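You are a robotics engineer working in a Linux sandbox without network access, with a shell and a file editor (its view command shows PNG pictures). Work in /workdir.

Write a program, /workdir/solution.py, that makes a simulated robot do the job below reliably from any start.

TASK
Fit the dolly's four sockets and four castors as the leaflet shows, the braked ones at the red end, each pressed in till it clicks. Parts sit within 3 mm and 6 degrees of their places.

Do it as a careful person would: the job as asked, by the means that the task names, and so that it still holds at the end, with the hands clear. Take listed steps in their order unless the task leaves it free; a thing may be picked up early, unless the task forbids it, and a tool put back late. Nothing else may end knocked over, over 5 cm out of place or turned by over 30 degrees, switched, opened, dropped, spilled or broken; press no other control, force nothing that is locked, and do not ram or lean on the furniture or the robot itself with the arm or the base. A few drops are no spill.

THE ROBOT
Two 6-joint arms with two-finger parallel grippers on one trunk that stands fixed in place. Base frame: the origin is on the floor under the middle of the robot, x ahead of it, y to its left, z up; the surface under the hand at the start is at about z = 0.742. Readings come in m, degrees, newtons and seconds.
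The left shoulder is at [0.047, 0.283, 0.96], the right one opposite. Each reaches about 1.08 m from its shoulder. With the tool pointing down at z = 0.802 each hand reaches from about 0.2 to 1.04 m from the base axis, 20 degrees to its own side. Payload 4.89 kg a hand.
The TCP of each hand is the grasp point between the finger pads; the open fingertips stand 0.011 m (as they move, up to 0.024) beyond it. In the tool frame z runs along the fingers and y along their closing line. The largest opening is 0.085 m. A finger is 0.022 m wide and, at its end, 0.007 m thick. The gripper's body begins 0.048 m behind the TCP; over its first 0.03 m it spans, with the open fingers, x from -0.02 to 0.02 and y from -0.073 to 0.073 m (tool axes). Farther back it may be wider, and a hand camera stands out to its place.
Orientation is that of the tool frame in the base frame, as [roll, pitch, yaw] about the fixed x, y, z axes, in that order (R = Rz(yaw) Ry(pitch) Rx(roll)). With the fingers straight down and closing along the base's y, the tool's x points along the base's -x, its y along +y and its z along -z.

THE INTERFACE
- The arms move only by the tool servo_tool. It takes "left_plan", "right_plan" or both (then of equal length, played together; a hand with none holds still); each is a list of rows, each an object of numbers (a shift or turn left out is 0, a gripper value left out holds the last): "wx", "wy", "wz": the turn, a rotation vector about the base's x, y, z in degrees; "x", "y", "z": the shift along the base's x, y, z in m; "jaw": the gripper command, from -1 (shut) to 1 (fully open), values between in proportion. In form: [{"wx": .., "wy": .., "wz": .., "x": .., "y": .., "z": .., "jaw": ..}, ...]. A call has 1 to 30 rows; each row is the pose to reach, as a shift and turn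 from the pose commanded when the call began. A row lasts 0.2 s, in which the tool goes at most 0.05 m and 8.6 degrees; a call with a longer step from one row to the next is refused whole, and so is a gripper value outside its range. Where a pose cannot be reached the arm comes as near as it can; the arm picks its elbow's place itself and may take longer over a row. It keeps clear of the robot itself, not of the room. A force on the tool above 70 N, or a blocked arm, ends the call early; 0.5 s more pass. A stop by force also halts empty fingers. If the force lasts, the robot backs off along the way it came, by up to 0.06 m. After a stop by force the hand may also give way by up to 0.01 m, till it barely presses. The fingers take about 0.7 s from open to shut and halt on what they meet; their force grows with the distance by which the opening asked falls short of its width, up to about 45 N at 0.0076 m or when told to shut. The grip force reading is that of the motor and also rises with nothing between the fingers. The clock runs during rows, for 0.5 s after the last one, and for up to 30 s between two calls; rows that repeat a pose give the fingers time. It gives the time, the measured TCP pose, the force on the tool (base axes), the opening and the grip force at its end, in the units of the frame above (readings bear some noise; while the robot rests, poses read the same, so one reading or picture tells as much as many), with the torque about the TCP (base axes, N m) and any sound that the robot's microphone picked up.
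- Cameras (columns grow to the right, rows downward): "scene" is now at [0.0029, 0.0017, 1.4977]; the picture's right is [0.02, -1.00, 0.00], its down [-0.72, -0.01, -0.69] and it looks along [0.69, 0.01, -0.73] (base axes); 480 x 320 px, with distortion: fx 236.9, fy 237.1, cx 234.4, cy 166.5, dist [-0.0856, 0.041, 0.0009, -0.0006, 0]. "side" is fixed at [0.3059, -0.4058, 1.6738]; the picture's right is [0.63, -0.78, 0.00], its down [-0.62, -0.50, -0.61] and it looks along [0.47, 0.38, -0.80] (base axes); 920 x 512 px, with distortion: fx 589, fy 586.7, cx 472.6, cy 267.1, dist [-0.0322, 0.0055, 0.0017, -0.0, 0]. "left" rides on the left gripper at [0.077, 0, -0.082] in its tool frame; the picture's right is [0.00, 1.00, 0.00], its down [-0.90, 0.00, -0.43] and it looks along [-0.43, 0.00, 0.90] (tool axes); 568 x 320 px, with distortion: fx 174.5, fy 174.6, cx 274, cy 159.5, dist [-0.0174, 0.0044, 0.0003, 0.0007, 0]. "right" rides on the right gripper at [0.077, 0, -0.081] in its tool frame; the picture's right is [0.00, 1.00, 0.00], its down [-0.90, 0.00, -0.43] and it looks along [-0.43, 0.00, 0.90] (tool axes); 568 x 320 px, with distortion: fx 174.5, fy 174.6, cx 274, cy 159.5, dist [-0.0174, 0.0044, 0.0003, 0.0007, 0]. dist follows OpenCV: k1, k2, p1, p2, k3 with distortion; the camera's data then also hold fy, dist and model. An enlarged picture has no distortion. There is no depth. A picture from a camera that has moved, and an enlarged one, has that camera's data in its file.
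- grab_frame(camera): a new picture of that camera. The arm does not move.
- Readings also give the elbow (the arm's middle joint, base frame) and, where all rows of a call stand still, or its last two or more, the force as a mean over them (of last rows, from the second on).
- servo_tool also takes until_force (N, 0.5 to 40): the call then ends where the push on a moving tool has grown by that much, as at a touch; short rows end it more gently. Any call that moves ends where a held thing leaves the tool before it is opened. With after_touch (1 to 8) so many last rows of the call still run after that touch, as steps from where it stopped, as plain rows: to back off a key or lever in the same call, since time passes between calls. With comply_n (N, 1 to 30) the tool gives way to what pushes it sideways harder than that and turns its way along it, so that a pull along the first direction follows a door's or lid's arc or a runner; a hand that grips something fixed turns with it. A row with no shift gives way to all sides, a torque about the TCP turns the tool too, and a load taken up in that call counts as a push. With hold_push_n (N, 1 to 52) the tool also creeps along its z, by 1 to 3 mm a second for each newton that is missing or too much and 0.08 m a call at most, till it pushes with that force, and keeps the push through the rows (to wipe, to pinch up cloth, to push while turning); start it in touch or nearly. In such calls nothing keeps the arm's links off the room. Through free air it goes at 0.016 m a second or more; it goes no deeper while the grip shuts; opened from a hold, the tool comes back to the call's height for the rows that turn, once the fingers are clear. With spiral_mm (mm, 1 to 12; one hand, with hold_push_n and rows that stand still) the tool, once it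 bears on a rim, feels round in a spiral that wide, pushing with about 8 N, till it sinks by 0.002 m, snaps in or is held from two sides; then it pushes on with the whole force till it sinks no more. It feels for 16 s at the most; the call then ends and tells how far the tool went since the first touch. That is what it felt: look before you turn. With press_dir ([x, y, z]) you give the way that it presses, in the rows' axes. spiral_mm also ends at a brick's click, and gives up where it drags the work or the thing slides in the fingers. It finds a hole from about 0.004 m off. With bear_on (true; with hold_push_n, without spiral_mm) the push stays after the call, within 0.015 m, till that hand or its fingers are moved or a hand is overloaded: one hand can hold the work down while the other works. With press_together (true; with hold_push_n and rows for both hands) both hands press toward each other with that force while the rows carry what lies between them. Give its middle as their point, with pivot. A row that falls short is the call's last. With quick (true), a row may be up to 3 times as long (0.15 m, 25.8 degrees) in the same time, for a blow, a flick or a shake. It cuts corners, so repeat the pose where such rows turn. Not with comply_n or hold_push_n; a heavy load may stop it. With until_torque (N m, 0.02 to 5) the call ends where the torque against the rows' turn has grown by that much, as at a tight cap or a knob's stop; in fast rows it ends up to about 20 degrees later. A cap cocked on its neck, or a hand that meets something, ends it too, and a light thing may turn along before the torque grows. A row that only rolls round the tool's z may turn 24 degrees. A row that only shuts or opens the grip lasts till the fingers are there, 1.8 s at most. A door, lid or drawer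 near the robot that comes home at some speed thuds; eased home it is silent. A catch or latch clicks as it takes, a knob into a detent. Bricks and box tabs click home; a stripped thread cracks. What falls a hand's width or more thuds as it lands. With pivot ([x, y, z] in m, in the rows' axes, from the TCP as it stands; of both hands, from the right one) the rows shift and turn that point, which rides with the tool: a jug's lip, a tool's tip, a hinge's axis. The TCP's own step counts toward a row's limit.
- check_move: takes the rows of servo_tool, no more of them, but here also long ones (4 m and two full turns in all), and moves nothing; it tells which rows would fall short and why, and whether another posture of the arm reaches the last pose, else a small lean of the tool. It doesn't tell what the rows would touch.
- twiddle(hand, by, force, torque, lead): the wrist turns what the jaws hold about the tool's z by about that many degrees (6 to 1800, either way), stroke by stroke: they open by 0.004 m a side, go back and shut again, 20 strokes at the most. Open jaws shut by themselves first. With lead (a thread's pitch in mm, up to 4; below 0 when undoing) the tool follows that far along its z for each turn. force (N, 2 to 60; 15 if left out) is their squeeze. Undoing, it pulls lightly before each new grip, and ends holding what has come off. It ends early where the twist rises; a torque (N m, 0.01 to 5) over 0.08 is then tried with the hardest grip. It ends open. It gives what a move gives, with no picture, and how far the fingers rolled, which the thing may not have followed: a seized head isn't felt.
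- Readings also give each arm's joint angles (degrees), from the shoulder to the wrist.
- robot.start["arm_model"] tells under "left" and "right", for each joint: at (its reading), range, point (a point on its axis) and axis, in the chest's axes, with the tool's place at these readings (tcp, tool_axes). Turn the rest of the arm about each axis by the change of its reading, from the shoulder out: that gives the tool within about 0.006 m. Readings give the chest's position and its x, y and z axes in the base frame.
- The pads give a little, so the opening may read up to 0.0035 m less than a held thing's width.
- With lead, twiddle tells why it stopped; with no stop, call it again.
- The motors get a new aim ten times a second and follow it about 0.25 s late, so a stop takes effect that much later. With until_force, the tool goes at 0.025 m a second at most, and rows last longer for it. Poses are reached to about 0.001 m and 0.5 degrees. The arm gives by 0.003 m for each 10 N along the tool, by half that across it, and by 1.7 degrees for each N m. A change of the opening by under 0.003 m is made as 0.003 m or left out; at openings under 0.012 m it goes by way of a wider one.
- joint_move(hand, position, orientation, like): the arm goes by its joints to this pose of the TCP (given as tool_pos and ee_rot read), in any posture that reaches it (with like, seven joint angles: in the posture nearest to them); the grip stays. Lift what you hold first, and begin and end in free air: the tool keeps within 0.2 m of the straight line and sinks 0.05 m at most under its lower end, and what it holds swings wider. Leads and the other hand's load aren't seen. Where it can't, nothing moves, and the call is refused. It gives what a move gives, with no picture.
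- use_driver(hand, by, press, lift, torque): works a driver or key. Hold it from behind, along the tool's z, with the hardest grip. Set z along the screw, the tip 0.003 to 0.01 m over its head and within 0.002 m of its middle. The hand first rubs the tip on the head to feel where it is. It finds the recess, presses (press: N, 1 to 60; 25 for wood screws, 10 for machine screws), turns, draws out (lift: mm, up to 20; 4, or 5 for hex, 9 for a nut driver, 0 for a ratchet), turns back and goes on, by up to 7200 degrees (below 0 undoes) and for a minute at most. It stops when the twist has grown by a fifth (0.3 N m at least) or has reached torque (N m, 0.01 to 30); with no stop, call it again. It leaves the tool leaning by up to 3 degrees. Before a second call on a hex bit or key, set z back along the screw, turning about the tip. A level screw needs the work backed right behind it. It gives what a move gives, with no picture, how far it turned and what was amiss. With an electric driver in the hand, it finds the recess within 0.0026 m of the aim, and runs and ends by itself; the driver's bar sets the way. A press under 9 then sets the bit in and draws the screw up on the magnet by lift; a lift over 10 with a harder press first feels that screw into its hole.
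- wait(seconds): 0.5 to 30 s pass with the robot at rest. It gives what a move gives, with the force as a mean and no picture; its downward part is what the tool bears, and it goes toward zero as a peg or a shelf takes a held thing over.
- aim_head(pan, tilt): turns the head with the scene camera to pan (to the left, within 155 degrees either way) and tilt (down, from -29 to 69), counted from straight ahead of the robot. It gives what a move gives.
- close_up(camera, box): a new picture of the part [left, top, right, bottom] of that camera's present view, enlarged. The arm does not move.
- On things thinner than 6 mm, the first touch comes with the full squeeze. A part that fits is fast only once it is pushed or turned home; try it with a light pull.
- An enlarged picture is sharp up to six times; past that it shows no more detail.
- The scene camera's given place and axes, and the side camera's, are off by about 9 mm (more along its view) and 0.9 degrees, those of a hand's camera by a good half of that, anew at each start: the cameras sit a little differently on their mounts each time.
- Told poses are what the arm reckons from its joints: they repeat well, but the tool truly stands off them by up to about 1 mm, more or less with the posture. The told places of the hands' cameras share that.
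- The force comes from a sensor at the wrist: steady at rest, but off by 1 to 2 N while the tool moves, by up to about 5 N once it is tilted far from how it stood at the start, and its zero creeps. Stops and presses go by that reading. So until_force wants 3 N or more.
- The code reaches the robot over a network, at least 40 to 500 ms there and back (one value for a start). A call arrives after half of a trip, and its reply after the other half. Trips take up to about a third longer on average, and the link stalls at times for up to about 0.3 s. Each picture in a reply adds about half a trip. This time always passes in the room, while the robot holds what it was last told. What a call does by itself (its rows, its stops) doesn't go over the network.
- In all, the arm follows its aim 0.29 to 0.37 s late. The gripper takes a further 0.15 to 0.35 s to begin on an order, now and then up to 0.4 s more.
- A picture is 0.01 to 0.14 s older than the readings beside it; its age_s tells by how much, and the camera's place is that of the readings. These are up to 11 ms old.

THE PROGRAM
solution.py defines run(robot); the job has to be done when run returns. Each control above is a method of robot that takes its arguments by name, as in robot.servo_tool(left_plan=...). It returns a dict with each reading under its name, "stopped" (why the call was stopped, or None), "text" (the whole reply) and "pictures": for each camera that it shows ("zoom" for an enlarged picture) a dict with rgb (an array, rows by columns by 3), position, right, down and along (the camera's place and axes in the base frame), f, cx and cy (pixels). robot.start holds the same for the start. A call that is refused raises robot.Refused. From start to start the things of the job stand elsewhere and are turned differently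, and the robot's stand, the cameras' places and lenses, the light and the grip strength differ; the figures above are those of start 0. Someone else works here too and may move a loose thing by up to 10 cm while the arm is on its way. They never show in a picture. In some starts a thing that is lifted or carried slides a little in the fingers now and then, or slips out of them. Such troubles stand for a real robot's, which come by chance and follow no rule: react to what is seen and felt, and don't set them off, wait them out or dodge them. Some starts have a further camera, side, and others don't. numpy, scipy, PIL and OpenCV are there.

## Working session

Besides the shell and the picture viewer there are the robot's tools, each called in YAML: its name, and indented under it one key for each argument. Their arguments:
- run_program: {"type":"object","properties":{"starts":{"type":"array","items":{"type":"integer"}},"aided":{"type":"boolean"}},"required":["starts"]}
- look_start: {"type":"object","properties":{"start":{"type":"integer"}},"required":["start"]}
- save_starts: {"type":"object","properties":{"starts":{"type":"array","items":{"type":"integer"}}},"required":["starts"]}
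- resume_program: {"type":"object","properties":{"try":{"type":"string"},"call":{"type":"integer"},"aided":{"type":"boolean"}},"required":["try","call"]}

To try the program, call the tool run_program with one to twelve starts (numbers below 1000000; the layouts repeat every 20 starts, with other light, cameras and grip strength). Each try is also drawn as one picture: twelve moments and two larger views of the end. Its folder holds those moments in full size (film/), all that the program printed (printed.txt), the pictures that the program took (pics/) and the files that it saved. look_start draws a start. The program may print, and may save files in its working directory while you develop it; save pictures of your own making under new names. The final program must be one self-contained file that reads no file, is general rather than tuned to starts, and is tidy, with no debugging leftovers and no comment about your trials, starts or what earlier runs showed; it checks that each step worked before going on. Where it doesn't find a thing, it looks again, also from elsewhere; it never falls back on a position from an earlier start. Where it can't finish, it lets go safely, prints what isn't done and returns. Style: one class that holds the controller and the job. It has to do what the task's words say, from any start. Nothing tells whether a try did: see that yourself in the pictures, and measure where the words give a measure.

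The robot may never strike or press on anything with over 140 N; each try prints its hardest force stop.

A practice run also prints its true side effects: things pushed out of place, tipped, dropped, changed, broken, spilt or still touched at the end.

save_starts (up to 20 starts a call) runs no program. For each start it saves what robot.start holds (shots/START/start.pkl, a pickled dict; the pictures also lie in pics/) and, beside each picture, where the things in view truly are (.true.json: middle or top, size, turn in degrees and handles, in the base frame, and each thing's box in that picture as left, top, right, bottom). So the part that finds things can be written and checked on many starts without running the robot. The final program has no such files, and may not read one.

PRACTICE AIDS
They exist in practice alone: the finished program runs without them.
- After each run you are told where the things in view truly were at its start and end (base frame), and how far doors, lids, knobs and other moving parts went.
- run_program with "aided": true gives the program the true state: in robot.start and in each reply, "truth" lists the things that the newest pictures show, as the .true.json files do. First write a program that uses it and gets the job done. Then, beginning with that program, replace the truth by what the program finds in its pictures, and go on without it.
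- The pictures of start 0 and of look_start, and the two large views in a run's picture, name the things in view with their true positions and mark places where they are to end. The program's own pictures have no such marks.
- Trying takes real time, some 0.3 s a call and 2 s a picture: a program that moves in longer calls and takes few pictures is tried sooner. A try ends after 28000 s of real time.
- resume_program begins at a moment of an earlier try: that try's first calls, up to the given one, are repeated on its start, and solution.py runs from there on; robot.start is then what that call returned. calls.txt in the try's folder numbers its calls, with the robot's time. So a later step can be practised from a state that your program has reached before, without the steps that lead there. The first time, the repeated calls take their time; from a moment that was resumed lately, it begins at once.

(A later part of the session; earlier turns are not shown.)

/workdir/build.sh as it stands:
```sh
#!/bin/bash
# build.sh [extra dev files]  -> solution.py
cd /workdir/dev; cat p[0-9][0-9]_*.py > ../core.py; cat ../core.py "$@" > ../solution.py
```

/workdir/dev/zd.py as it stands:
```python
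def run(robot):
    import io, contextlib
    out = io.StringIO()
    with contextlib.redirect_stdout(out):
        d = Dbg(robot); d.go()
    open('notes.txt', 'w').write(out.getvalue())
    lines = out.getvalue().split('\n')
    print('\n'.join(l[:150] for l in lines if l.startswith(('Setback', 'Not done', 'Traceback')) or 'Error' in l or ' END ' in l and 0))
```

```bash
cd /workdir; cat dev/p40_room.py dev/p50_look.py
```

```text
    # ------------------------------------------------------------------ keeping clear of what stands on the table

    def heights(self, without=None):
        """A map of how high the things on the table stand."""
        heights = np.full(np.rint((self.AREA[1] - self.AREA[0]) / self.CELL).astype(int), self.TABLE, np.float32)
        for shape, pose in self.placed(self.others(without)):
            corners = self.carry(pose, shape["corners"])
            bounds = (np.array([corners.min(0), corners.max(0)])[:, :2] - self.AREA[0]) / self.CELL + [[-1], [2]]
            low, high = bounds.clip(0, heights.shape).astype(int)
            cells = np.mgrid[low[0]:high[0], low[1]:high[1]].reshape(2, -1)
            places, top = self.AREA[0] + cells.T * self.CELL, corners[:, 2].max()
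            ends = [self.carry(np.linalg.inv(pose), np.c_[places, np.full(len(places), z)]) for z in (top, self.TABLE)]
            shares = self.pierce(shape, *ends, -self.CELL / 4).min(1)
            heights[tuple(cells)] = np.maximum(heights[tuple(cells)], top - shares * (top - self.TABLE))
        return heights

    def others(self, thing):
        return [other for other in self.things if other is not thing]

    def relief(self, heights, aside, above):
        """For each size of ball, a map of how high its centre has to stay to keep those margins."""
        maps = []
        for radius in self.RADII:
            step = max(int((radius + aside) / self.CELL / 5), 1)
            coarse = cv2.dilate(heights, np.ones((step, step), np.uint8))[::step, ::step]
            span = (1.04 * radius + aside) / self.CELL / step
            out = np.hypot(*np.mgrid[-int(span):int(span) + 1, -int(span):int(span) + 1]) / span
            lowest = np.max([cv2.dilate(coarse, np.uint8(out <= outer)) + (1.04 * radius + above) * np.sqrt(1 - inner ** 2)
                             for inner, outer in ((0, 0.55), (0.55, 0.85), (0.85, 1))], 0)
            maps.append((lowest, self.CELL * step))
        return maps

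    def headroom(self, relief, centres, radii):
        """How far the lowest of some balls stays over the relief."""
        sizes = np.searchsorted(self.RADII, radii - 1e-6)
        least = np.inf
        for size in np.unique(sizes):
            lowest, cell = relief[size]
            chosen = centres[..., sizes == size, :]
            cells = np.clip((chosen[..., :2] - self.AREA[0]) / cell + 0.5, 0, np.array(lowest.shape) - 1).astype(int)
            least = np.minimum(least, (chosen[..., 2] - lowest[cells[..., 0], cells[..., 1]]).min(-1))
        return least

    def clearance(self, hand, poses, width, relief, load=()):
        """How far arm, hand and load stay over the relief at each tool pose; below zero where it is out of reach."""
        result = np.full(poses.shape[:-2], -1.0)
        able = self.reachable(hand, poses)
        poses = poses[able]
        if len(poses):
            _, elbow, wrist = self.arm_frames(hand, self.joints(hand, poses))
            across = -0.134 * self.SIDE[hand]
            arm = np.concatenate([self.carry(wrist, [(0, 0, 0), (0, across / 2, 0), (0, across, 0), (0.1, across, 0)]),
                                  elbow[:, None] + np.linspace(0, 0.8, 4)[:, None] * (wrist[:, :3, 3] - elbow)[:, None]], 1)
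            centres, radii = self.hand_balls(width)
            centres, radii = np.array([*centres, *load]), np.append(radii, np.zeros(len(load)))
            result[able] = np.minimum(self.headroom(relief, self.carry(poses, centres), radii),
                                      self.headroom(relief, arm, np.full(arm.shape[1], self.RADII[-1])))
        return result

    def load(self, hand):
        """Points of what a hand holds, in its tool frame."""
        if not self.held or self.held["hand"] != hand:
            return ()
        return self.carry(np.linalg.inv(self.held["grasp"]), self.shapes[self.held["kind"]]["corners"][::3])

    def route(self, hand, end, width):
        """A free way for the tool to a pose: up a little, across, and down."""
        heights, load = np.maximum(self.heights(), 0 if self.surveyed else self.TABLE + self.TALLEST), self.load(hand)
        tight, wide = self.relief(heights, 0, 0), self.relief(heights, 0.015, 0.015)

        def climbs(pose):
            inward = self.unit((self.arm_root(hand) - pose[:3, 3]) * [1, 1, 0])
            ways = [pose[None]] + [np.array([pose, *self.line(pose, self.pose(pos=rise * (self.UP + back * inward)) @ pose)])
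                                   for rise in (0.03, 0.07, 0.12, 0.2, 0.3) for back in ((0.8, 0) if self.blocked else (0, 0.8))]
            floor = min(self.clearance(hand, pose[None], width, tight, load)[0], 0)
            return [way for way in ways if self.clearance(hand, way, width, tight, load).min() >= floor
                    and self.clearance(hand, way[-1:], width, wide, load)[0] > 0]

        ends = climbs(end)
        pairs = [(first, last) for first in climbs(self.tool(hand)) for last in ends]
        for first, last in sorted(pairs, key=lambda pair: pair[0][-1, 2, 3] + pair[1][-1, 2, 3]):
            across = self.swing(hand, first[-1], last[-1])
            if self.clearance(hand, across, width, wide, load).min() > 0:
                return np.concatenate([first[1:], across, last[-2::-1]])
        raise RuntimeError(f"there is no free way for the {hand} hand")

    def cross(self, hand, end, opening=None):
        stopped = self.follow(hand, self.route(hand, end, max(self.width(hand), opening or 0)), opening)
        self.check_hold()
        if stopped:
            raise RuntimeError(f"the {hand} hand did not arrive ({stopped})")

    def rest(self, hand):
        pose = self.pose(self.DOWN, [0.43, 0.57 * self.SIDE[hand], 1.08])
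        if self.apart(self.tool(hand), pose)[0] > 0.03:
            self.cross(hand, pose)

    def travel(self, hand, end, opening=None):
        """Takes a hand through free air to a pose, after the other hand has made way."""
        self.rest("left" if hand == "right" else "right")
        self.cross(hand, end, opening)

    def slide(self, hand, end, until_force=None):
        """Moves the tool straight to a pose, by touch if a force is given. Tells whether it was stopped."""
        if until_force:
            return bool(self.follow(hand, self.line(self.tool(hand), end, 0.004), until_force=until_force))
        return bool(self.follow(hand, self.line(self.tool(hand), end, 0.02)))

    # ------------------------------------------------------------------ looking over the table

    def middle(self, thing):
        return self.carry(thing["pose"], [self.shapes[thing["kind"]]["middle"]])[0]

    def home(self, kind, hole):
        """The pose of a part that is fitted at a hole of the board."""
        return self.board["pose"] @ self.pose(pos=self.HOLES[hole] + (kind != "socket") * self.FLANGE * self.UP)

    def hole_of(self, thing):
        """The hole in which a part stands, if any."""
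        for hole in range(len(self.HOLES)):
            offset = (thing["pose"] - self.home(thing["kind"], hole))[:3, 3]
            if np.hypot(*offset[:2]) < 0.005 and offset[2] < 0.018 and self.angle(thing["pose"][:3, 2], self.UP) < 12:
                return hole
        return None

    def loose(self, kind):
        return [thing for thing in self.things if thing["kind"] == kind and not thing.get("fitted")]

    def move_board(self, pose):
        """Takes over a new pose for the board and for what is fitted to it."""
        self.board["pose"] = pose
        for (kind, hole), thing in self.fitted.items():
            thing["pose"] = self.home(kind, hole)

    def vantages(self, hand, point, count):
        """Tool poses for looking at a point from well differing sides."""
        heights = np.maximum(self.heights(), self.TABLE + self.TALLEST)
        rots = self.about(2, np.arange(0, 360, 30))[:, None] @ self.about(1, np.array([25, 10, -10, -30, -45])) @ self.DOWN
        poses = np.concatenate([self.vantage(hand, point, rots.reshape(-1, 3, 3), distance, below)
                                for below in (0, -22) for distance in (0.22, 0.27, 0.34)])
        poses = poses[self.reachable(hand, poses, 4) & (self.clearance(hand, poses, self.OPEN, self.relief(heights, 0.02, 0.008)) > 0)]
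        eyes = (poses @ self.seat[hand])[:, :3, 3]
        sights = self.unit(eyes - point)
        rays = point + np.linspace(0.05, 0.2, 12)[:, None] * sights[:, None]
        hidden = self.headroom(self.relief(self.heights(), 0.005, 0), rays, np.zeros(12)) < 0
        cost = 8 * np.linalg.norm(eyes - point, axis=1) + 2 * hidden + (self.angle(sights, self.UP) / 58) ** 4
        angles, now, chosen = self.joints(hand, poses), self.joints(hand, self.tool(hand)), []
        while len(chosen) < min(count, len(poses)):
            best = np.argmin(cost + np.nan_to_num(np.abs(angles - now).max(1)) / 300)
            chosen.append(poses[best])
            cost, now = cost + 3 * np.exp(-(self.angle(sights, sights[best]) / 42) ** 2), angles[best]
        return chosen

    def look(self, hand, pose, point, radius):
        self.travel(hand, pose, self.OPEN)
        return self.close_up(hand, point, radius)

    def overview(self, variant):
        """Views of the whole worktop from above; each variant looks from other places."""
        views = []
        for hand, side in self.SIDE.items():
            for y in (0.52, 0.28, 0.04):
                point = np.array([0.72 - 0.1 * (variant % 3), side * (y - 0.07 * (variant % 2)), self.TABLE])
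                pose = self.vantage(hand, point, self.about(2, 90 * side) @ self.DOWN, 0.46, -12)
                views.append(self.look(hand, pose, [0.76, *point[1:]], 0.24))
        return views

    def calibrate(self, hand):
        """Finds how a hand's camera sits on its mount from looks at one block of the board."""
        relief = self.relief(np.maximum(self.heights(), self.TABLE + self.TALLEST), 0.03, 0.008)
        looks = ((0, 0, 0.2, -25), (0, -30, 0.2, 0), (90, 0, 0.2, 15), (90, 25, 0.2, -10), (-90, -20, 0.22, -20), (-90, 20, 0.2, 10))
        choices = []
        for block in self.carry(self.board["pose"], self.HOLES):
            poses = np.array([self.vantage(hand, block, self.about(2, yaw) @ self.about(1, tilt) @ self.DOWN, distance, below)
                              for yaw, tilt, distance, below in looks])
            poses = poses[self.clearance(hand, poses, self.OPEN, relief) > 0]
            choices.append((len(poses) - np.linalg.norm(block[:2] - [0.65, 0.1 * self.SIDE[hand]]), block, poses))
        _, block, poses = max(choices, key=lambda choice: choice[0])
        views = [self.look(hand, pose, block, 0.055) for pose in poses]
        pose, edges = self.fit(self.shapes["board"], self.board["pose"], views, [0.01, 0.01, 3e-4, 0.01, 0.01, 3],
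                               (3, 3, 3, 2, 1.2, 0.8, 0.6), search=16, calibrate=True)
        if edges < 0.5:
            self.mount[hand] = np.eye(4)
            raise RuntimeError("the board does not show where it was expected")
        self.move_board(pose)
        self.calibrated.add(hand)

    def settle(self, holder, views):
        """Corrects a holder's pose a little, if the views bear that out."""
        pose, edges = self.fit(self.shapes[holder["kind"]], holder["pose"], views, [0.003, 0.003, 1e-5, 0.01, 0.01, 0.5],
                               (3, 2, 1, 0.7), self.placed(self.others(holder)))
        if edges > 0.4:
            holder["pose"] = pose

    def examine(self, point):
        """Looks closely at a place and notes the part that lies there."""
        hand = "left" if point[1] > 0 else "right"
        views = [self.look(hand, pose, point, 0.07) for pose in self.vantages(hand, point, 3)]
        spots = self.spots(views, point - 0.045, point + 0.045, 0.003) if views else []
        thing = self.find_part(min(spots, key=lambda spot: np.linalg.norm(spot - point)), views) if len(spots) else None
        if thing:
            self.things.append(thing)
            for holder in self.things:
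                if holder["kind"] in ("rack", "pegs") and np.linalg.norm(self.middle(holder) - point) < 0.16:
                    self.settle(holder, views)
        return thing

    def missing(self):
        """How many parts have not been seen."""
        return sum(max(count - sum(thing["kind"] == kind for thing in self.things), 0) for kind, count in self.PARTS.items())

    def furnish(self, views):
        """Finds the table's edge and the large things on it, and keeps the known parts that still show."""
        before, self.things = self.things, []
        self.find_worktop(views)
        for kind in ("board", "leaflet", "rack", "pegs"):
            thing = self.find_furniture(kind, views)
            if thing is None and kind in ("leaflet", "board"):
                self.things = before
                raise RuntimeError(f"the {kind} was not found")
            self.things += [thing] if thing else []
        self.board = self.things[0]
        self.things += self.fitted.values()
        self.move_board(self.board["pose"])
        odds = [self.odds(view, self.printed()) for view in views]
        self.things += [thing for thing in before if thing["kind"] in self.PARTS and not thing.get("fitted")
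                        and self.support(self.shapes[thing["kind"]], thing["pose"][None], views, odds)[0] > 4e-4]

    def survey(self):
        """Finds the board, the holders, the leaflet and every loose part."""
        self.surveyed = False
        self.surveys += 1
        views = self.overview(self.surveys - 1)
        self.furnish(views)
        for hand in sorted(self.SIDE.keys() - self.calibrated, reverse=True):
            self.calibrate(hand)
            if self.calibrated == self.SIDE.keys():
                self.furnish(views)
        visited, side = [], 1
        while self.missing() and len(visited) < 14:
            spots = [spot for spot in self.spots(views, *self.AREA, 0.004)
                     if all(np.linalg.norm((spot - place)[:2]) > 0.02 for place in visited)]
            if not spots:
                break
            visited.append(next((spot for spot in spots[:self.missing()] if spot[1] * side > 0), spots[0]))
            side = np.sign(visited[-1][1])
            self.examine(visited[-1])
        self.surveyed = True
```

```bash
cd /workdir; cat dev/p60_plan.py
```

```text
    # ------------------------------------------------------------------ choosing grasps

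    def grip_lines(self, kind):
        """Where a part can be pinched: middle (mm), closing axis, width (mm), and depths behind the fingertips (mm) with their costs."""
        x, y, z = np.eye(3)
        if kind == "socket":
            return [((0, 0, 4), y, 28, {7: 0, 11: 0.4, 3.5: 2}), ((0, 0, -15), y, 17.8, {9: 1, 5: 1.5}),
                    ((0, 0, -8), z, 32, {9: 2, 4: 3})]
        return ([((8, 0, 28), y, 28, {20: 0, 12: 0.5, 5: 2})]
                + [(1000 * self.AXLE, self.about(1, turn) @ x, 50, {12: 0.3 + abs(turn) / 40, 6.5: 0.6 + abs(turn) / 40})
                   for turn in range(-45, 46, 15)]
                + [((0, 0, -3.5), self.about(2, turn) @ x, 32, {12: 3}) for turn in range(0, 180, 45)]
                + [((0, 0, -12.5), self.about(2, turn) @ x, 10, {10: 4, 5: 5}) for turn in np.arange(0, 180, 22.5)])

    def grasp_table(self, kind):
        """Tool poses in a part's frame at which the hand itself stays clear of it, each with those alike by symmetry."""
        shape, rows = self.shapes[kind], []
        spins = self.pose(self.about(2, np.arange(0, 360, 15 if kind == "socket" else 360)))
        for middle, axis, width, depths in self.grip_lines(kind):
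            width = width / 1000
            start = self.frame(axis, self.unit(np.cross(axis, [0, 1e-6, 1] if axis[2] == 0 else [0, 1, 0])))
            rots = start @ self.about(1, np.arange(0, 360, 15))
            if kind != "socket" or axis[2]:
                rots = rots[:1] if kind == "socket" else rots
                rots = np.concatenate([rots, rots @ self.about(2, 180)])
            for depth, cost in depths.items():
                poses = self.backed(self.pose(rots, np.array(middle) / 1000), self.fingertips(width) - depth / 1000)
                free = np.ones(len(poses), bool)
                for spare, back in ((0.0005, 0), (0.003, 0.012), (0.003, 0.025), (0.003, 0.04)):
                    centres, radii = self.hand_balls(width + 2 * spare)
                    gaps = self.distance(shape, self.carry(self.backed(poses, back), centres)) - radii
                    free &= np.all(gaps > np.where(radii > 0.01, 0.002, 0), 1)
                rows += [(spins @ pose, width, cost) for pose in poses[free]]
        poses, widths, costs = map(np.array, zip(*rows))
        firm = (kind != "socket") & (widths == 0.028) & (poses[:, 0, 2, 2] < -0.8)
        return {"poses": poses, "width": widths, "cost": costs, "firm": firm}

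    def effort(self, hand, poses):
        """How awkward tool poses are for an arm; infinite where it can't get there and away again."""
        tilt = self.angle(-poses[..., :3, 2], self.UP)
        able = (tilt < 62) & self.reachable(hand, poses, 2) & self.reachable(hand, self.raised(poses, 0.055), 1)
        return np.where(able, (tilt / 42) ** 2 + 0.6 * ~self.reachable(hand, poses, 12), np.inf)

    def access(self, kind, places, reliefs):
        """For each place of a part, hand and grasp: the cost of gripping it there, the tool's pose and the opening."""
        table = self.grasps[kind]
        tools = places[:, None, None] @ table["poses"]
        costs = np.full((len(self.SIDE),) + tools.shape[:3], np.inf)
        openings = np.zeros(costs.shape)
        for number, hand in enumerate(self.SIDE):
            for width in np.unique(table["width"]):
                index = np.array(np.nonzero((tools[..., 2, 2] < -0.45) & (table["width"] == width)[:, None]))
                effort = self.effort(hand, tools[tuple(index)])
                index, effort = index[:, effort < np.inf], effort[effort < np.inf]
                for relief, (_, spare, extra) in zip(reliefs[::-1], self.FITS[::-1]):
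                    for opening, back in ((width, 0), *((width + 2 * spare, back) for back in (0, 0.015, 0.04, 0.07))):
                        free = self.clearance(hand, self.backed(tools[tuple(index)], back), opening, relief) > 0
                        index, effort = index[:, free], effort[free]
                    costs[number][tuple(index)], openings[number][tuple(index)] = effort + extra, width + 2 * spare
        best = costs.argmin(3)[..., None]
        tools = np.take_along_axis(tools[None], best[..., None, None], 3)[:, :, :, 0]
        return [values.swapaxes(0, 1) for values in (costs.min(3), tools, np.take_along_axis(openings, best, 3)[..., 0])]

    def free_holes(self, thing):
        """The holes that are ready to take a part of this kind and hold no other."""
        castor = thing["kind"] != "socket"
        taken = [self.hole_of(other) for other in self.others(thing)
                 if other["kind"] in self.PARTS and (other["kind"] != "socket") == castor]
        return [hole for hole in range(len(self.HOLES)) if hole not in taken and (not castor or ("socket", hole) in self.fitted)]

    def room(self, heights, level):
        """The places of a map's cells, and how far each is from the table's edge and from what rises over a level."""
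        cells = np.moveaxis(np.indices(heights.shape), 0, -1) * self.CELL + self.AREA[0]
        bare = (heights < level + 0.003) & (self.on_worktop(cells) > 0.01)
        return cells, np.minimum(cv2.distanceTransform(np.uint8(bare), cv2.DIST_L2, 5) * self.CELL, 0.11)

    def resting_places(self, kind, heights):
        """Poses in which a part can be laid down on bare parts of the table."""
        cells, room = self.room(heights, self.TABLE)
        yaws = self.about(2, np.arange(0, 360, 30))
        if kind == "socket":
            rots = np.concatenate([yaws[:1], yaws @ self.about(1, 78)])
        else:
            rots = np.concatenate([yaws @ self.about(0, side) for side in (-90, 90)])
        shape, places = self.shapes[kind], []
        for anchor in ((0.55, 0), (0.62, 0.25), (0.62, -0.25)):
            spot = cells.reshape(-1, 2)[np.argmax(room - 0.15 * np.linalg.norm(cells - anchor, axis=-1))]
            places.append(self.pose(rots, np.c_[spot - (rots @ shape["middle"])[:, :2],
                                                self.TABLE + self.GAP - (shape["corners"] @ rots[:, 2].T).min(0)]))
        return np.concatenate(places)

    def plan(self, thing, detours, aside=False):
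        """The first move on the cheapest way of a part to a home, with or without setting it down in between.

        With aside, the move only takes it to a bare place on the table."""
        kind, table, heights = thing["kind"], self.grasps[thing["kind"]], self.heights(thing)
        reliefs = [self.relief(heights, margin, 0.001 + margin / 5) for margin, _, _ in self.FITS]
        holes = [] if aside else [hole for hole in self.free_holes(thing) if hole in self.HOMES[kind]]
        places, homes = [self.raised(self.home(kind, hole), self.LET_GO[kind]) for hole in holes], len(holes)
        extra = [-1.5 * (hole == self.hole_of(thing)) for hole in holes]
        if detours:
            for hole in self.free_holes(thing) if kind != "socket" and not aside else []:
                for yaw in range(-165, 166, 30):
                    places.append(self.home(kind, hole) @ self.pose(self.about(2, yaw), self.LET_GO[kind] * self.UP))
                    holes.append(hole)
                    extra.append(self.REGRASP + abs(yaw) / 400 + 1.5 * (hole not in self.HOMES[kind]))
            for place in self.resting_places(kind, heights):
                places.append(place)
                holes.append(None)
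                extra.append(self.REGRASP + 1)
        costs, tools, openings = self.access(kind, np.array([thing["pose"]] + places), reliefs)
        taking, giving = costs + table["cost"], costs[1:] + np.reshape(extra, (-1, 1, 1))
        giving[:homes] += (kind != "socket") * ~table["firm"] * (self.REGRASP + 4)
        onward = np.where((np.arange(len(places)) < homes) | aside, 0, np.inf)
        for _ in range(3 if detours and not aside else 0):
            onward[homes:] = (taking[1 + homes:] + (giving + onward[:, None, None]).min(0)).min((1, 2))
        total = taking[0] + giving + onward[:, None, None]
        if not np.isfinite(total).any():
            return {"cost": np.inf}
        place, hand, grasp = np.unravel_index(total.argmin(), total.shape)
        return {"cost": total.min(), "thing": thing, "hand": list(self.SIDE)[hand], "number": grasp,
                "grasp": np.linalg.solve(thing["pose"], tools[0, hand, grasp]), "opening": openings[0, hand, grasp],
                "place": places[place], "place grasp": np.linalg.solve(places[place], tools[1 + place, hand, grasp]),
                "release": openings[1 + place, hand, grasp], "hole": holes[place], "last": place < homes}

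    def next_move(self, kind):
        """The best move for any part of a kind; where there is none, one that clears a neighbour away, or else None."""
        parts = self.loose(kind)
        neighbours = [other for name in self.PARTS for other in self.loose(name)
                      if any(0 < np.linalg.norm(self.middle(other) - self.middle(part)) < 0.08 for part in parts)]
        for things, detours, aside, limit in ((parts, False, False, 5), (parts, True, False, 32), (neighbours, True, True, 16)):
            move = min((self.plan(thing, detours, aside) for thing in things), key=lambda move: move["cost"], default=None)
            if move and move["cost"] < limit:
                return move
        return None

    def fingertip_poses(self, centred):
        """Tool poses that put the lower edge of the shut fingertips at the origin, or their middle over it."""
        tilts = np.repeat([0, -12, 12, -25, 25, -38, 38], 12)
        rots = self.about(2, np.tile(np.arange(0, 360, 30), 7)) @ self.about(1, tilts) @ self.DOWN
        edges = np.c_[-np.sign(rots[:, 2, 0]) * (tilts != 0) * 0.009, 0 * tilts, np.full(len(tilts), self.fingertips(0))]
        offsets = -np.einsum("nij,nj->ni", rots, edges)
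        offsets[:, :2] += centred * edges[:, :1] * rots[:, :2, 0]
        return self.pose(rots, offsets)

    def plan_push(self, thing):
        """The best stroke of the shut fingertips that pushes a part into the open: its cost, hand, start and shift."""
        heights, points = self.heights(thing), self.carry(thing["pose"], self.shapes[thing["kind"]]["points"])
        beside, behind = self.relief(self.heights(), 0.002, 0), self.relief(heights, 0.002, 0.0012)
        room, tips = self.room(heights, points[:, 2].min())[1], self.fingertip_poses(True)
        strokes = []
        for way in self.about(2, np.arange(0, 360, 20))[:, :, 0]:
            slid = points + np.multiply.outer([0.01, 0.025, 0.05], way)[:, None]
            gaps = room[tuple(np.moveaxis((slid[..., :2] - self.AREA[0]) / self.CELL, -1, 0).astype(int))]
            merit = 100 * min(gaps[-1].min(), 0.04) - 30 * np.mean(gaps == 0)
            for depth in (0.0045, 0.008, 0.014):
                level = points[:, 2].max() - depth
                upper = points[points[:, 2] > level - 0.001]
                middle = np.append(upper[:, :2].mean(0), level)
                starts = self.pose(pos=middle + (((upper - middle) @ way).min() - 0.018) * way) @ tips
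                stroke = self.pose(pos=np.multiply.outer([0.015, 0.03, 0.045, 0.06], way))[:, None] @ starts
                for hand in self.SIDE:
                    free = np.minimum(self.clearance(hand, starts, 0, beside), self.clearance(hand, stroke, 0, behind).min(0))
                    costs = np.where(free > 0, 3 * self.effort(hand, starts) - 150 * depth - merit, np.inf)
                    strokes.append((costs.min(), hand, starts[costs.argmin()], 0.06 * way))
        return min(strokes, key=lambda stroke: stroke[0] + self.random.normal(0, 0.3))
```

```bash
cd /workdir; cat dev/p70_job.py
```

```text
    # ------------------------------------------------------------------ handling the parts

    def confirm(self, hand, thing, spread):
        """Looks whether a part still is where it was, and corrects its pose a little."""
        view = self.close_up(hand, self.middle(thing), 0.06)
        pose, edges = self.fit(self.shapes[thing["kind"]], thing["pose"], [view], spread, screens=self.placed(self.others(thing)))
        if edges < 0.42:
            self.things = self.others(thing)
            raise RuntimeError(f"a {thing['kind']} part is no longer where it was")
        thing["pose"] = pose

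    def take(self, move):
        """Grips a part where it lies."""
        hand, thing, table = move["hand"], move["thing"], self.grasps[move["thing"]["kind"]]
        self.travel(hand, self.backed(thing["pose"] @ move["grasp"], 0.07), move["opening"])
        self.confirm(hand, thing, [0.0007, 0.0007, 0.0003, 0.5, 0.5, 1])
        self.things = self.others(thing)
        grip = thing["pose"] @ move["grasp"]
        self.slide(hand, self.backed(grip, 0.045))
        if self.slide(hand, grip, 7) and self.apart(self.tool(hand), grip)[0] > 0.003:
            self.slide(hand, self.backed(self.tool(hand), 0.05))
            raise RuntimeError("the fingers met something on the way to a part")
        self.grip(hand, 0)
        if abs(self.width(hand) - table["width"][move["number"]]) > 0.004:
            self.release(hand, move["opening"])
            raise RuntimeError("the fingers did not close on the part as they should")
        offset = np.linalg.solve(grip, self.tool(hand))[:3, 3] * [1, 0, 1]
        self.held = {"hand": hand, "kind": thing["kind"], "grasp": move["place grasp"] @ self.pose(pos=offset), "width": self.width(hand)}

    def release(self, hand, opening):
        self.grip(hand, opening)
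        self.held = None
        self.slide(hand, self.backed(self.tool(hand), 0.06))

    def held_pose(self):
        return self.tool(self.held["hand"]) @ np.linalg.inv(self.held["grasp"])

    def check_hold(self):
        if self.held and self.width(self.held["hand"]) < min(self.held["width"] / 2, 0.008):
            self.held = None
            raise RuntimeError("the part has slipped out of the fingers")

    def measure_hold(self, view):
        """Finds how the part sits in the fingers now; it may have slid and turned in them."""
        self.check_hold()
        shape, tool, pose = self.shapes[self.held["kind"]], self.tool(self.held["hand"]), self.held_pose()
        best, edges = self.fit(shape, pose, [view], [7e-4, 7e-4, 7e-4, 1, 1.5, 1], axes=tool[:3, :3], search=6)
        pads, wanted = self.backed(tool, -0.012), edges + 0.06
        for turn in (0, -12, 12, -24, 24):
            start = pads @ self.pose(self.about(1, turn)) @ np.linalg.solve(pads, pose)
            slid, more = self.fit(shape, start, [view], [0.003, 7e-4, 0.003, 2, 6, 2], axes=tool[:3, :3], search=12)
            if more > wanted:
                best, edges, wanted = slid, more, more
        if edges < 0.33:
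            raise RuntimeError("the part does not show in the fingers as it should")
        self.held["grasp"] = np.linalg.solve(best, tool)

    def sight_board(self, view):
        """The board's pose as it shows from here, past the held part."""
        screens = self.placed(self.others(self.board)) + [(self.shapes[self.held["kind"]], self.held_pose())]
        pose, edges = self.fit(self.shapes["board"], self.board["pose"], [view], [0.001, 0.001, 0.001, 0.01, 0.01, 0.3],
                               (5, 3, 2, 1, 0.7), screens)
        if edges < 0.4:
            raise RuntimeError("the board is no longer where it was")
        return pose

    def hover(self, place, on_board):
        """Brings the held part over a place, and looks how it sits and where the board is. Gives the place as seen."""
        hand, seen = self.held["hand"], place
        for _ in range(3):
            aim = self.raised(seen @ self.held["grasp"], 0.05)
            self.travel(hand, aim)
            view = self.close_up(hand, seen[:3, 3] + 0.04 * self.UP, 0.065)
            self.measure_hold(view)
            if on_board:
                seen = self.sight_board(view) @ np.linalg.solve(self.board["pose"], place)
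            distance, angle = self.apart(aim, self.raised(seen @ self.held["grasp"], 0.05))
            if distance < 0.005 and angle < 4:
                break
        return seen

    def lay_down(self, opening):
        """Lowers the held part till it touches, and lets go. Gives where its middle is."""
        hand, shape = self.held["hand"], self.shapes[self.held["kind"]]
        self.slide(hand, self.raised(self.tool(hand), self.TABLE - 0.002 - self.carry(self.held_pose(), shape["corners"])[:, 2].min()), 4)
        middle = self.carry(self.held_pose(), [shape["middle"]])[0]
        self.release(hand, opening)
        return middle

    def insert(self, place):
        """Lowers the held part into a hole. If it meets the rim, probes round about, mostly along the camera's sight."""
        hand, kind = self.held["hand"], self.held["kind"]
        rim = self.SHANK[kind] - self.LET_GO[kind]
        for count in (9, 27):
            target = self.hover(place, True) @ self.held["grasp"]
            sight = (self.held_pose() - self.tool(hand) @ self.seat[hand])[:3, 3]
            self.slide(hand, self.raised(target, rim + 0.014))
            height = None
            for probe in self.PROBES[:count]:
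                aim = self.pose(pos=self.frame(np.cross(self.UP, sight), self.UP) @ probe) @ target
                if height is not None:
                    self.follow(hand, np.array([self.raised(self.tool(hand), 0.004), self.raised(aim, height + 0.004)]))
                self.slide(hand, aim, 10)
                self.check_hold()
                height = (self.tool(hand) - aim)[2, 3]
                if height < rim - 0.009:
                    return
                if height > rim + 0.007:
                    break
            self.slide(hand, self.raised(self.tool(hand), 0.03))
        raise RuntimeError("the part does not go into its hole")

    def twist(self, rot):
        """Turns the held castor in its socket. Tells whether the hand was free to do that."""
        hand, now = self.held["hand"], self.held_pose()
        short = np.degrees(np.arctan2(*(rot.T @ now[:3, 0])[1::-1]))
        relief = self.relief(self.heights(), 0.002, 0)
        for turn in (short, short - np.copysign(360, short)):
            rots = rot @ self.about(2, np.linspace(turn, 0, int(abs(turn) / 6) + 2))
            way = self.pose(rots, now[:3, 3] + 0.002 * self.UP) @ self.held["grasp"]
            if self.clearance(hand, way, self.width(hand), relief).min() > 0:
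                if self.follow(hand, np.concatenate([self.line(self.tool(hand), way[0]), way[1:]])):
                    raise RuntimeError("the castor could not be turned")
                return True
        return False

    def press(self, hand):
        """Pushes straight down, ever harder, till a click is heard, and takes the push off again."""
        start, pushed = self.tool(hand)[2, 3], 0.0
        while not self.clicked and self.force(hand)[2] < 56 and pushed < 0.055:
            step = float(np.clip((60 - self.force(hand)[2]) / 7000, 0.002, 0.008))
            if self.call("servo_tool", **{hand + "_plan": [{"z": -step / 2}, {"z": -step}, {"z": -step}]})["stopped"]:
                return
            pushed += step
        back = float(np.clip(self.tool(hand)[2, 3] - start + pushed, 0, 0.05))
        self.call("servo_tool", **{hand + "_plan": [{"z": back / 2}, {"z": back}, {"z": back}]})

    def press_on(self, thing):
        """Presses a part that stands in its hole with the shut fingertips."""
        kind, hole = thing["kind"], self.hole_of(thing)
        crown = self.FLANGE * self.UP if kind == "socket" else self.AXLE + self.WHEEL * self.UP
        poses = self.pose(pos=self.carry(self.home(kind, hole), [crown])[0]) @ self.fingertip_poses(kind == "socket")
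        relief = self.relief(self.heights(thing), 0.004, 0.002)
        costs = np.array([2 * self.effort(hand, poses) + np.where(self.clearance(hand, poses, 0, relief) > 0, 0, np.inf)
                          + np.nan_to_num(np.abs(self.joints(hand, poses) - self.joints(hand, self.tool(hand))).max(1)) / 300
                          for hand in self.SIDE])
        if not np.isfinite(costs).any():
            raise RuntimeError("the part is out of reach for pressing")
        number, best = np.unravel_index(costs.argmin(), costs.shape)
        hand, before = list(self.SIDE)[number], thing["pose"]
        self.travel(hand, self.raised(poses[best], 0.055), 0)
        self.confirm(hand, thing, [0.001, 0.001, 0.003, 1, 1, 1])
        aim = self.pose(pos=(thing["pose"] - before)[:3, 3] * [0.5, 0.5, 0]) @ poses[best]
        self.slide(hand, self.raised(aim, 0.022))
        if self.slide(hand, self.raised(aim, -0.004), 5):
            self.press(hand)
        thing["pose"] = before
        self.note_click(thing)
        self.slide(hand, self.raised(aim, 0.05))
        if not thing.get("fitted"):
            raise RuntimeError("the part did not click")

    def nudge(self, parts):
        """Pushes one of some parts, which can't be gripped where they lie, into the open."""
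        cost, hand, start, shift, thing = min(((*self.plan_push(thing), thing) for thing in parts), key=lambda push: push[0])
        if cost == np.inf:
            raise RuntimeError(f"no {thing['kind']} part can be gripped")
        self.travel(hand, self.raised(start, 0.05), 0)
        if not self.slide(hand, start, 6):
            self.slide(hand, self.pose(pos=shift) @ start, 10)
        self.slide(hand, self.raised(self.tool(hand), 0.05))
        self.things = self.others(thing)
        if not self.examine(self.middle(thing) + shift / 2):
            raise RuntimeError("the part is not where it was pushed")

    def carry_out(self, move):
        """Takes a part to its next place, and presses it home if that is its last."""
        hand, thing, hole = move["hand"], move["thing"], move["hole"]
        kind, rot, in_place = thing["kind"], move["place"][:3, :3], hole is not None and hole == self.hole_of(thing)
        self.take(move)
        if not (in_place and self.twist(rot)):
            self.slide(hand, self.raised(self.tool(hand), 0.045))
            self.check_hold()
            if hole is None:
                place = self.hover(move["place"], False)
                self.slide(hand, self.raised(place @ self.held["grasp"], 0.015))
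                if not self.examine(self.lay_down(move["release"])):
                    raise RuntimeError("the part is not where it was laid")
                return
            self.insert(move["place"])
        if move["last"] and self.grasps[kind]["firm"][move["number"]] and self.slide(hand, self.raised(self.tool(hand), -0.014), 6):
            self.press(hand)
        thing["pose"] = self.pose(rot, self.home(kind, hole)[:3, 3] + 0.001 * self.UP)
        self.things.append(thing)
        self.note_click(thing)
        self.release(hand, move["release"])
        if move["last"] and not thing.get("fitted"):
            self.press_on(thing)

    def note_click(self, thing):
        """Counts a part as fitted if a click was heard since it was taken up."""
        if self.clicked:
            hole = self.hole_of(thing)
            thing.update(fitted=True, pose=self.home(thing["kind"], hole))
            self.fitted[thing["kind"], hole] = thing
            self.clicked = False

    def put_down(self):
        """Lays whatever is held on a bare part of the table, or else where it is."""
        hand, kind = self.held["hand"], self.held["kind"]
        heights = self.heights()
        places = self.resting_places(kind, heights)
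        if kind == "socket":
            places = (places[:, None] @ self.pose(self.about(2, np.arange(0, 360, 15)))).reshape(-1, 4, 4)
        poses, opening = places @ self.held["grasp"], self.width(hand) + 0.016
        sunk = np.maximum(-self.clearance(hand, poses, opening, self.relief(heights, 0.003, 0.002)), 0)
        with suppress(RuntimeError):
            self.check_hold()
            self.slide(hand, self.raised(self.tool(hand), 0.03))
            self.travel(hand, self.raised(poses[np.argmin(np.minimum(self.effort(hand, poses), 20) + 500 * sunk)], 0.05))
        if self.held:
            self.lay_down(opening)

    # ------------------------------------------------------------------ the job

    def undone(self):
        """The kind and the hole of each part that is still to be fitted, in the leaflet's order."""
        return [(kind, hole) for kind, holes in self.HOMES.items() for hole in holes if (kind, hole) not in self.fitted]

    def assemble(self):
        """The leaflet's steps in their order: the sockets, the braked castors, the plain castors."""
        for _ in range(40):
            if not self.undone():
                return
            kind, self.clicked = self.undone()[0][0], False
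            standing = [thing for thing in self.loose("socket") if self.hole_of(thing) is not None]
            if standing:
                self.press_on(standing[0])
            elif not self.loose(kind):
                raise RuntimeError(f"a {kind} part was not found")
            elif move := self.next_move(kind):
                try:
                    self.carry_out(move)
                except RuntimeError:
                    self.grasps[move["thing"]["kind"]]["cost"][move["number"]] += 1.5
                    raise
            else:
                self.nudge(self.loose(kind))

    def run(self):
        setbacks = 0
        while self.undone() and setbacks < self.SETBACKS:
            count = len(self.fitted)
            try:
                if self.held:
                    self.put_down()
                self.survey()
                self.assemble()
            except (RuntimeError, self.robot.Refused) as setback:
                print(f"Setback: {setback}.")
            setbacks = 1 if len(self.fitted) > count else setbacks + 1
        with suppress(RuntimeError, self.robot.Refused):
            if self.held:
                self.put_down()
        for hand in self.SIDE:
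            with suppress(RuntimeError, self.robot.Refused):
                self.rest(hand)
        for kind, hole in self.undone():
            print(f"Not done: the {kind} part at hole {hole + 1} is not fitted.")
```

```bash
cd /workdir; ./build.sh dbg.py zd.py; python -c "import solution"
```

```text
(no output)
```

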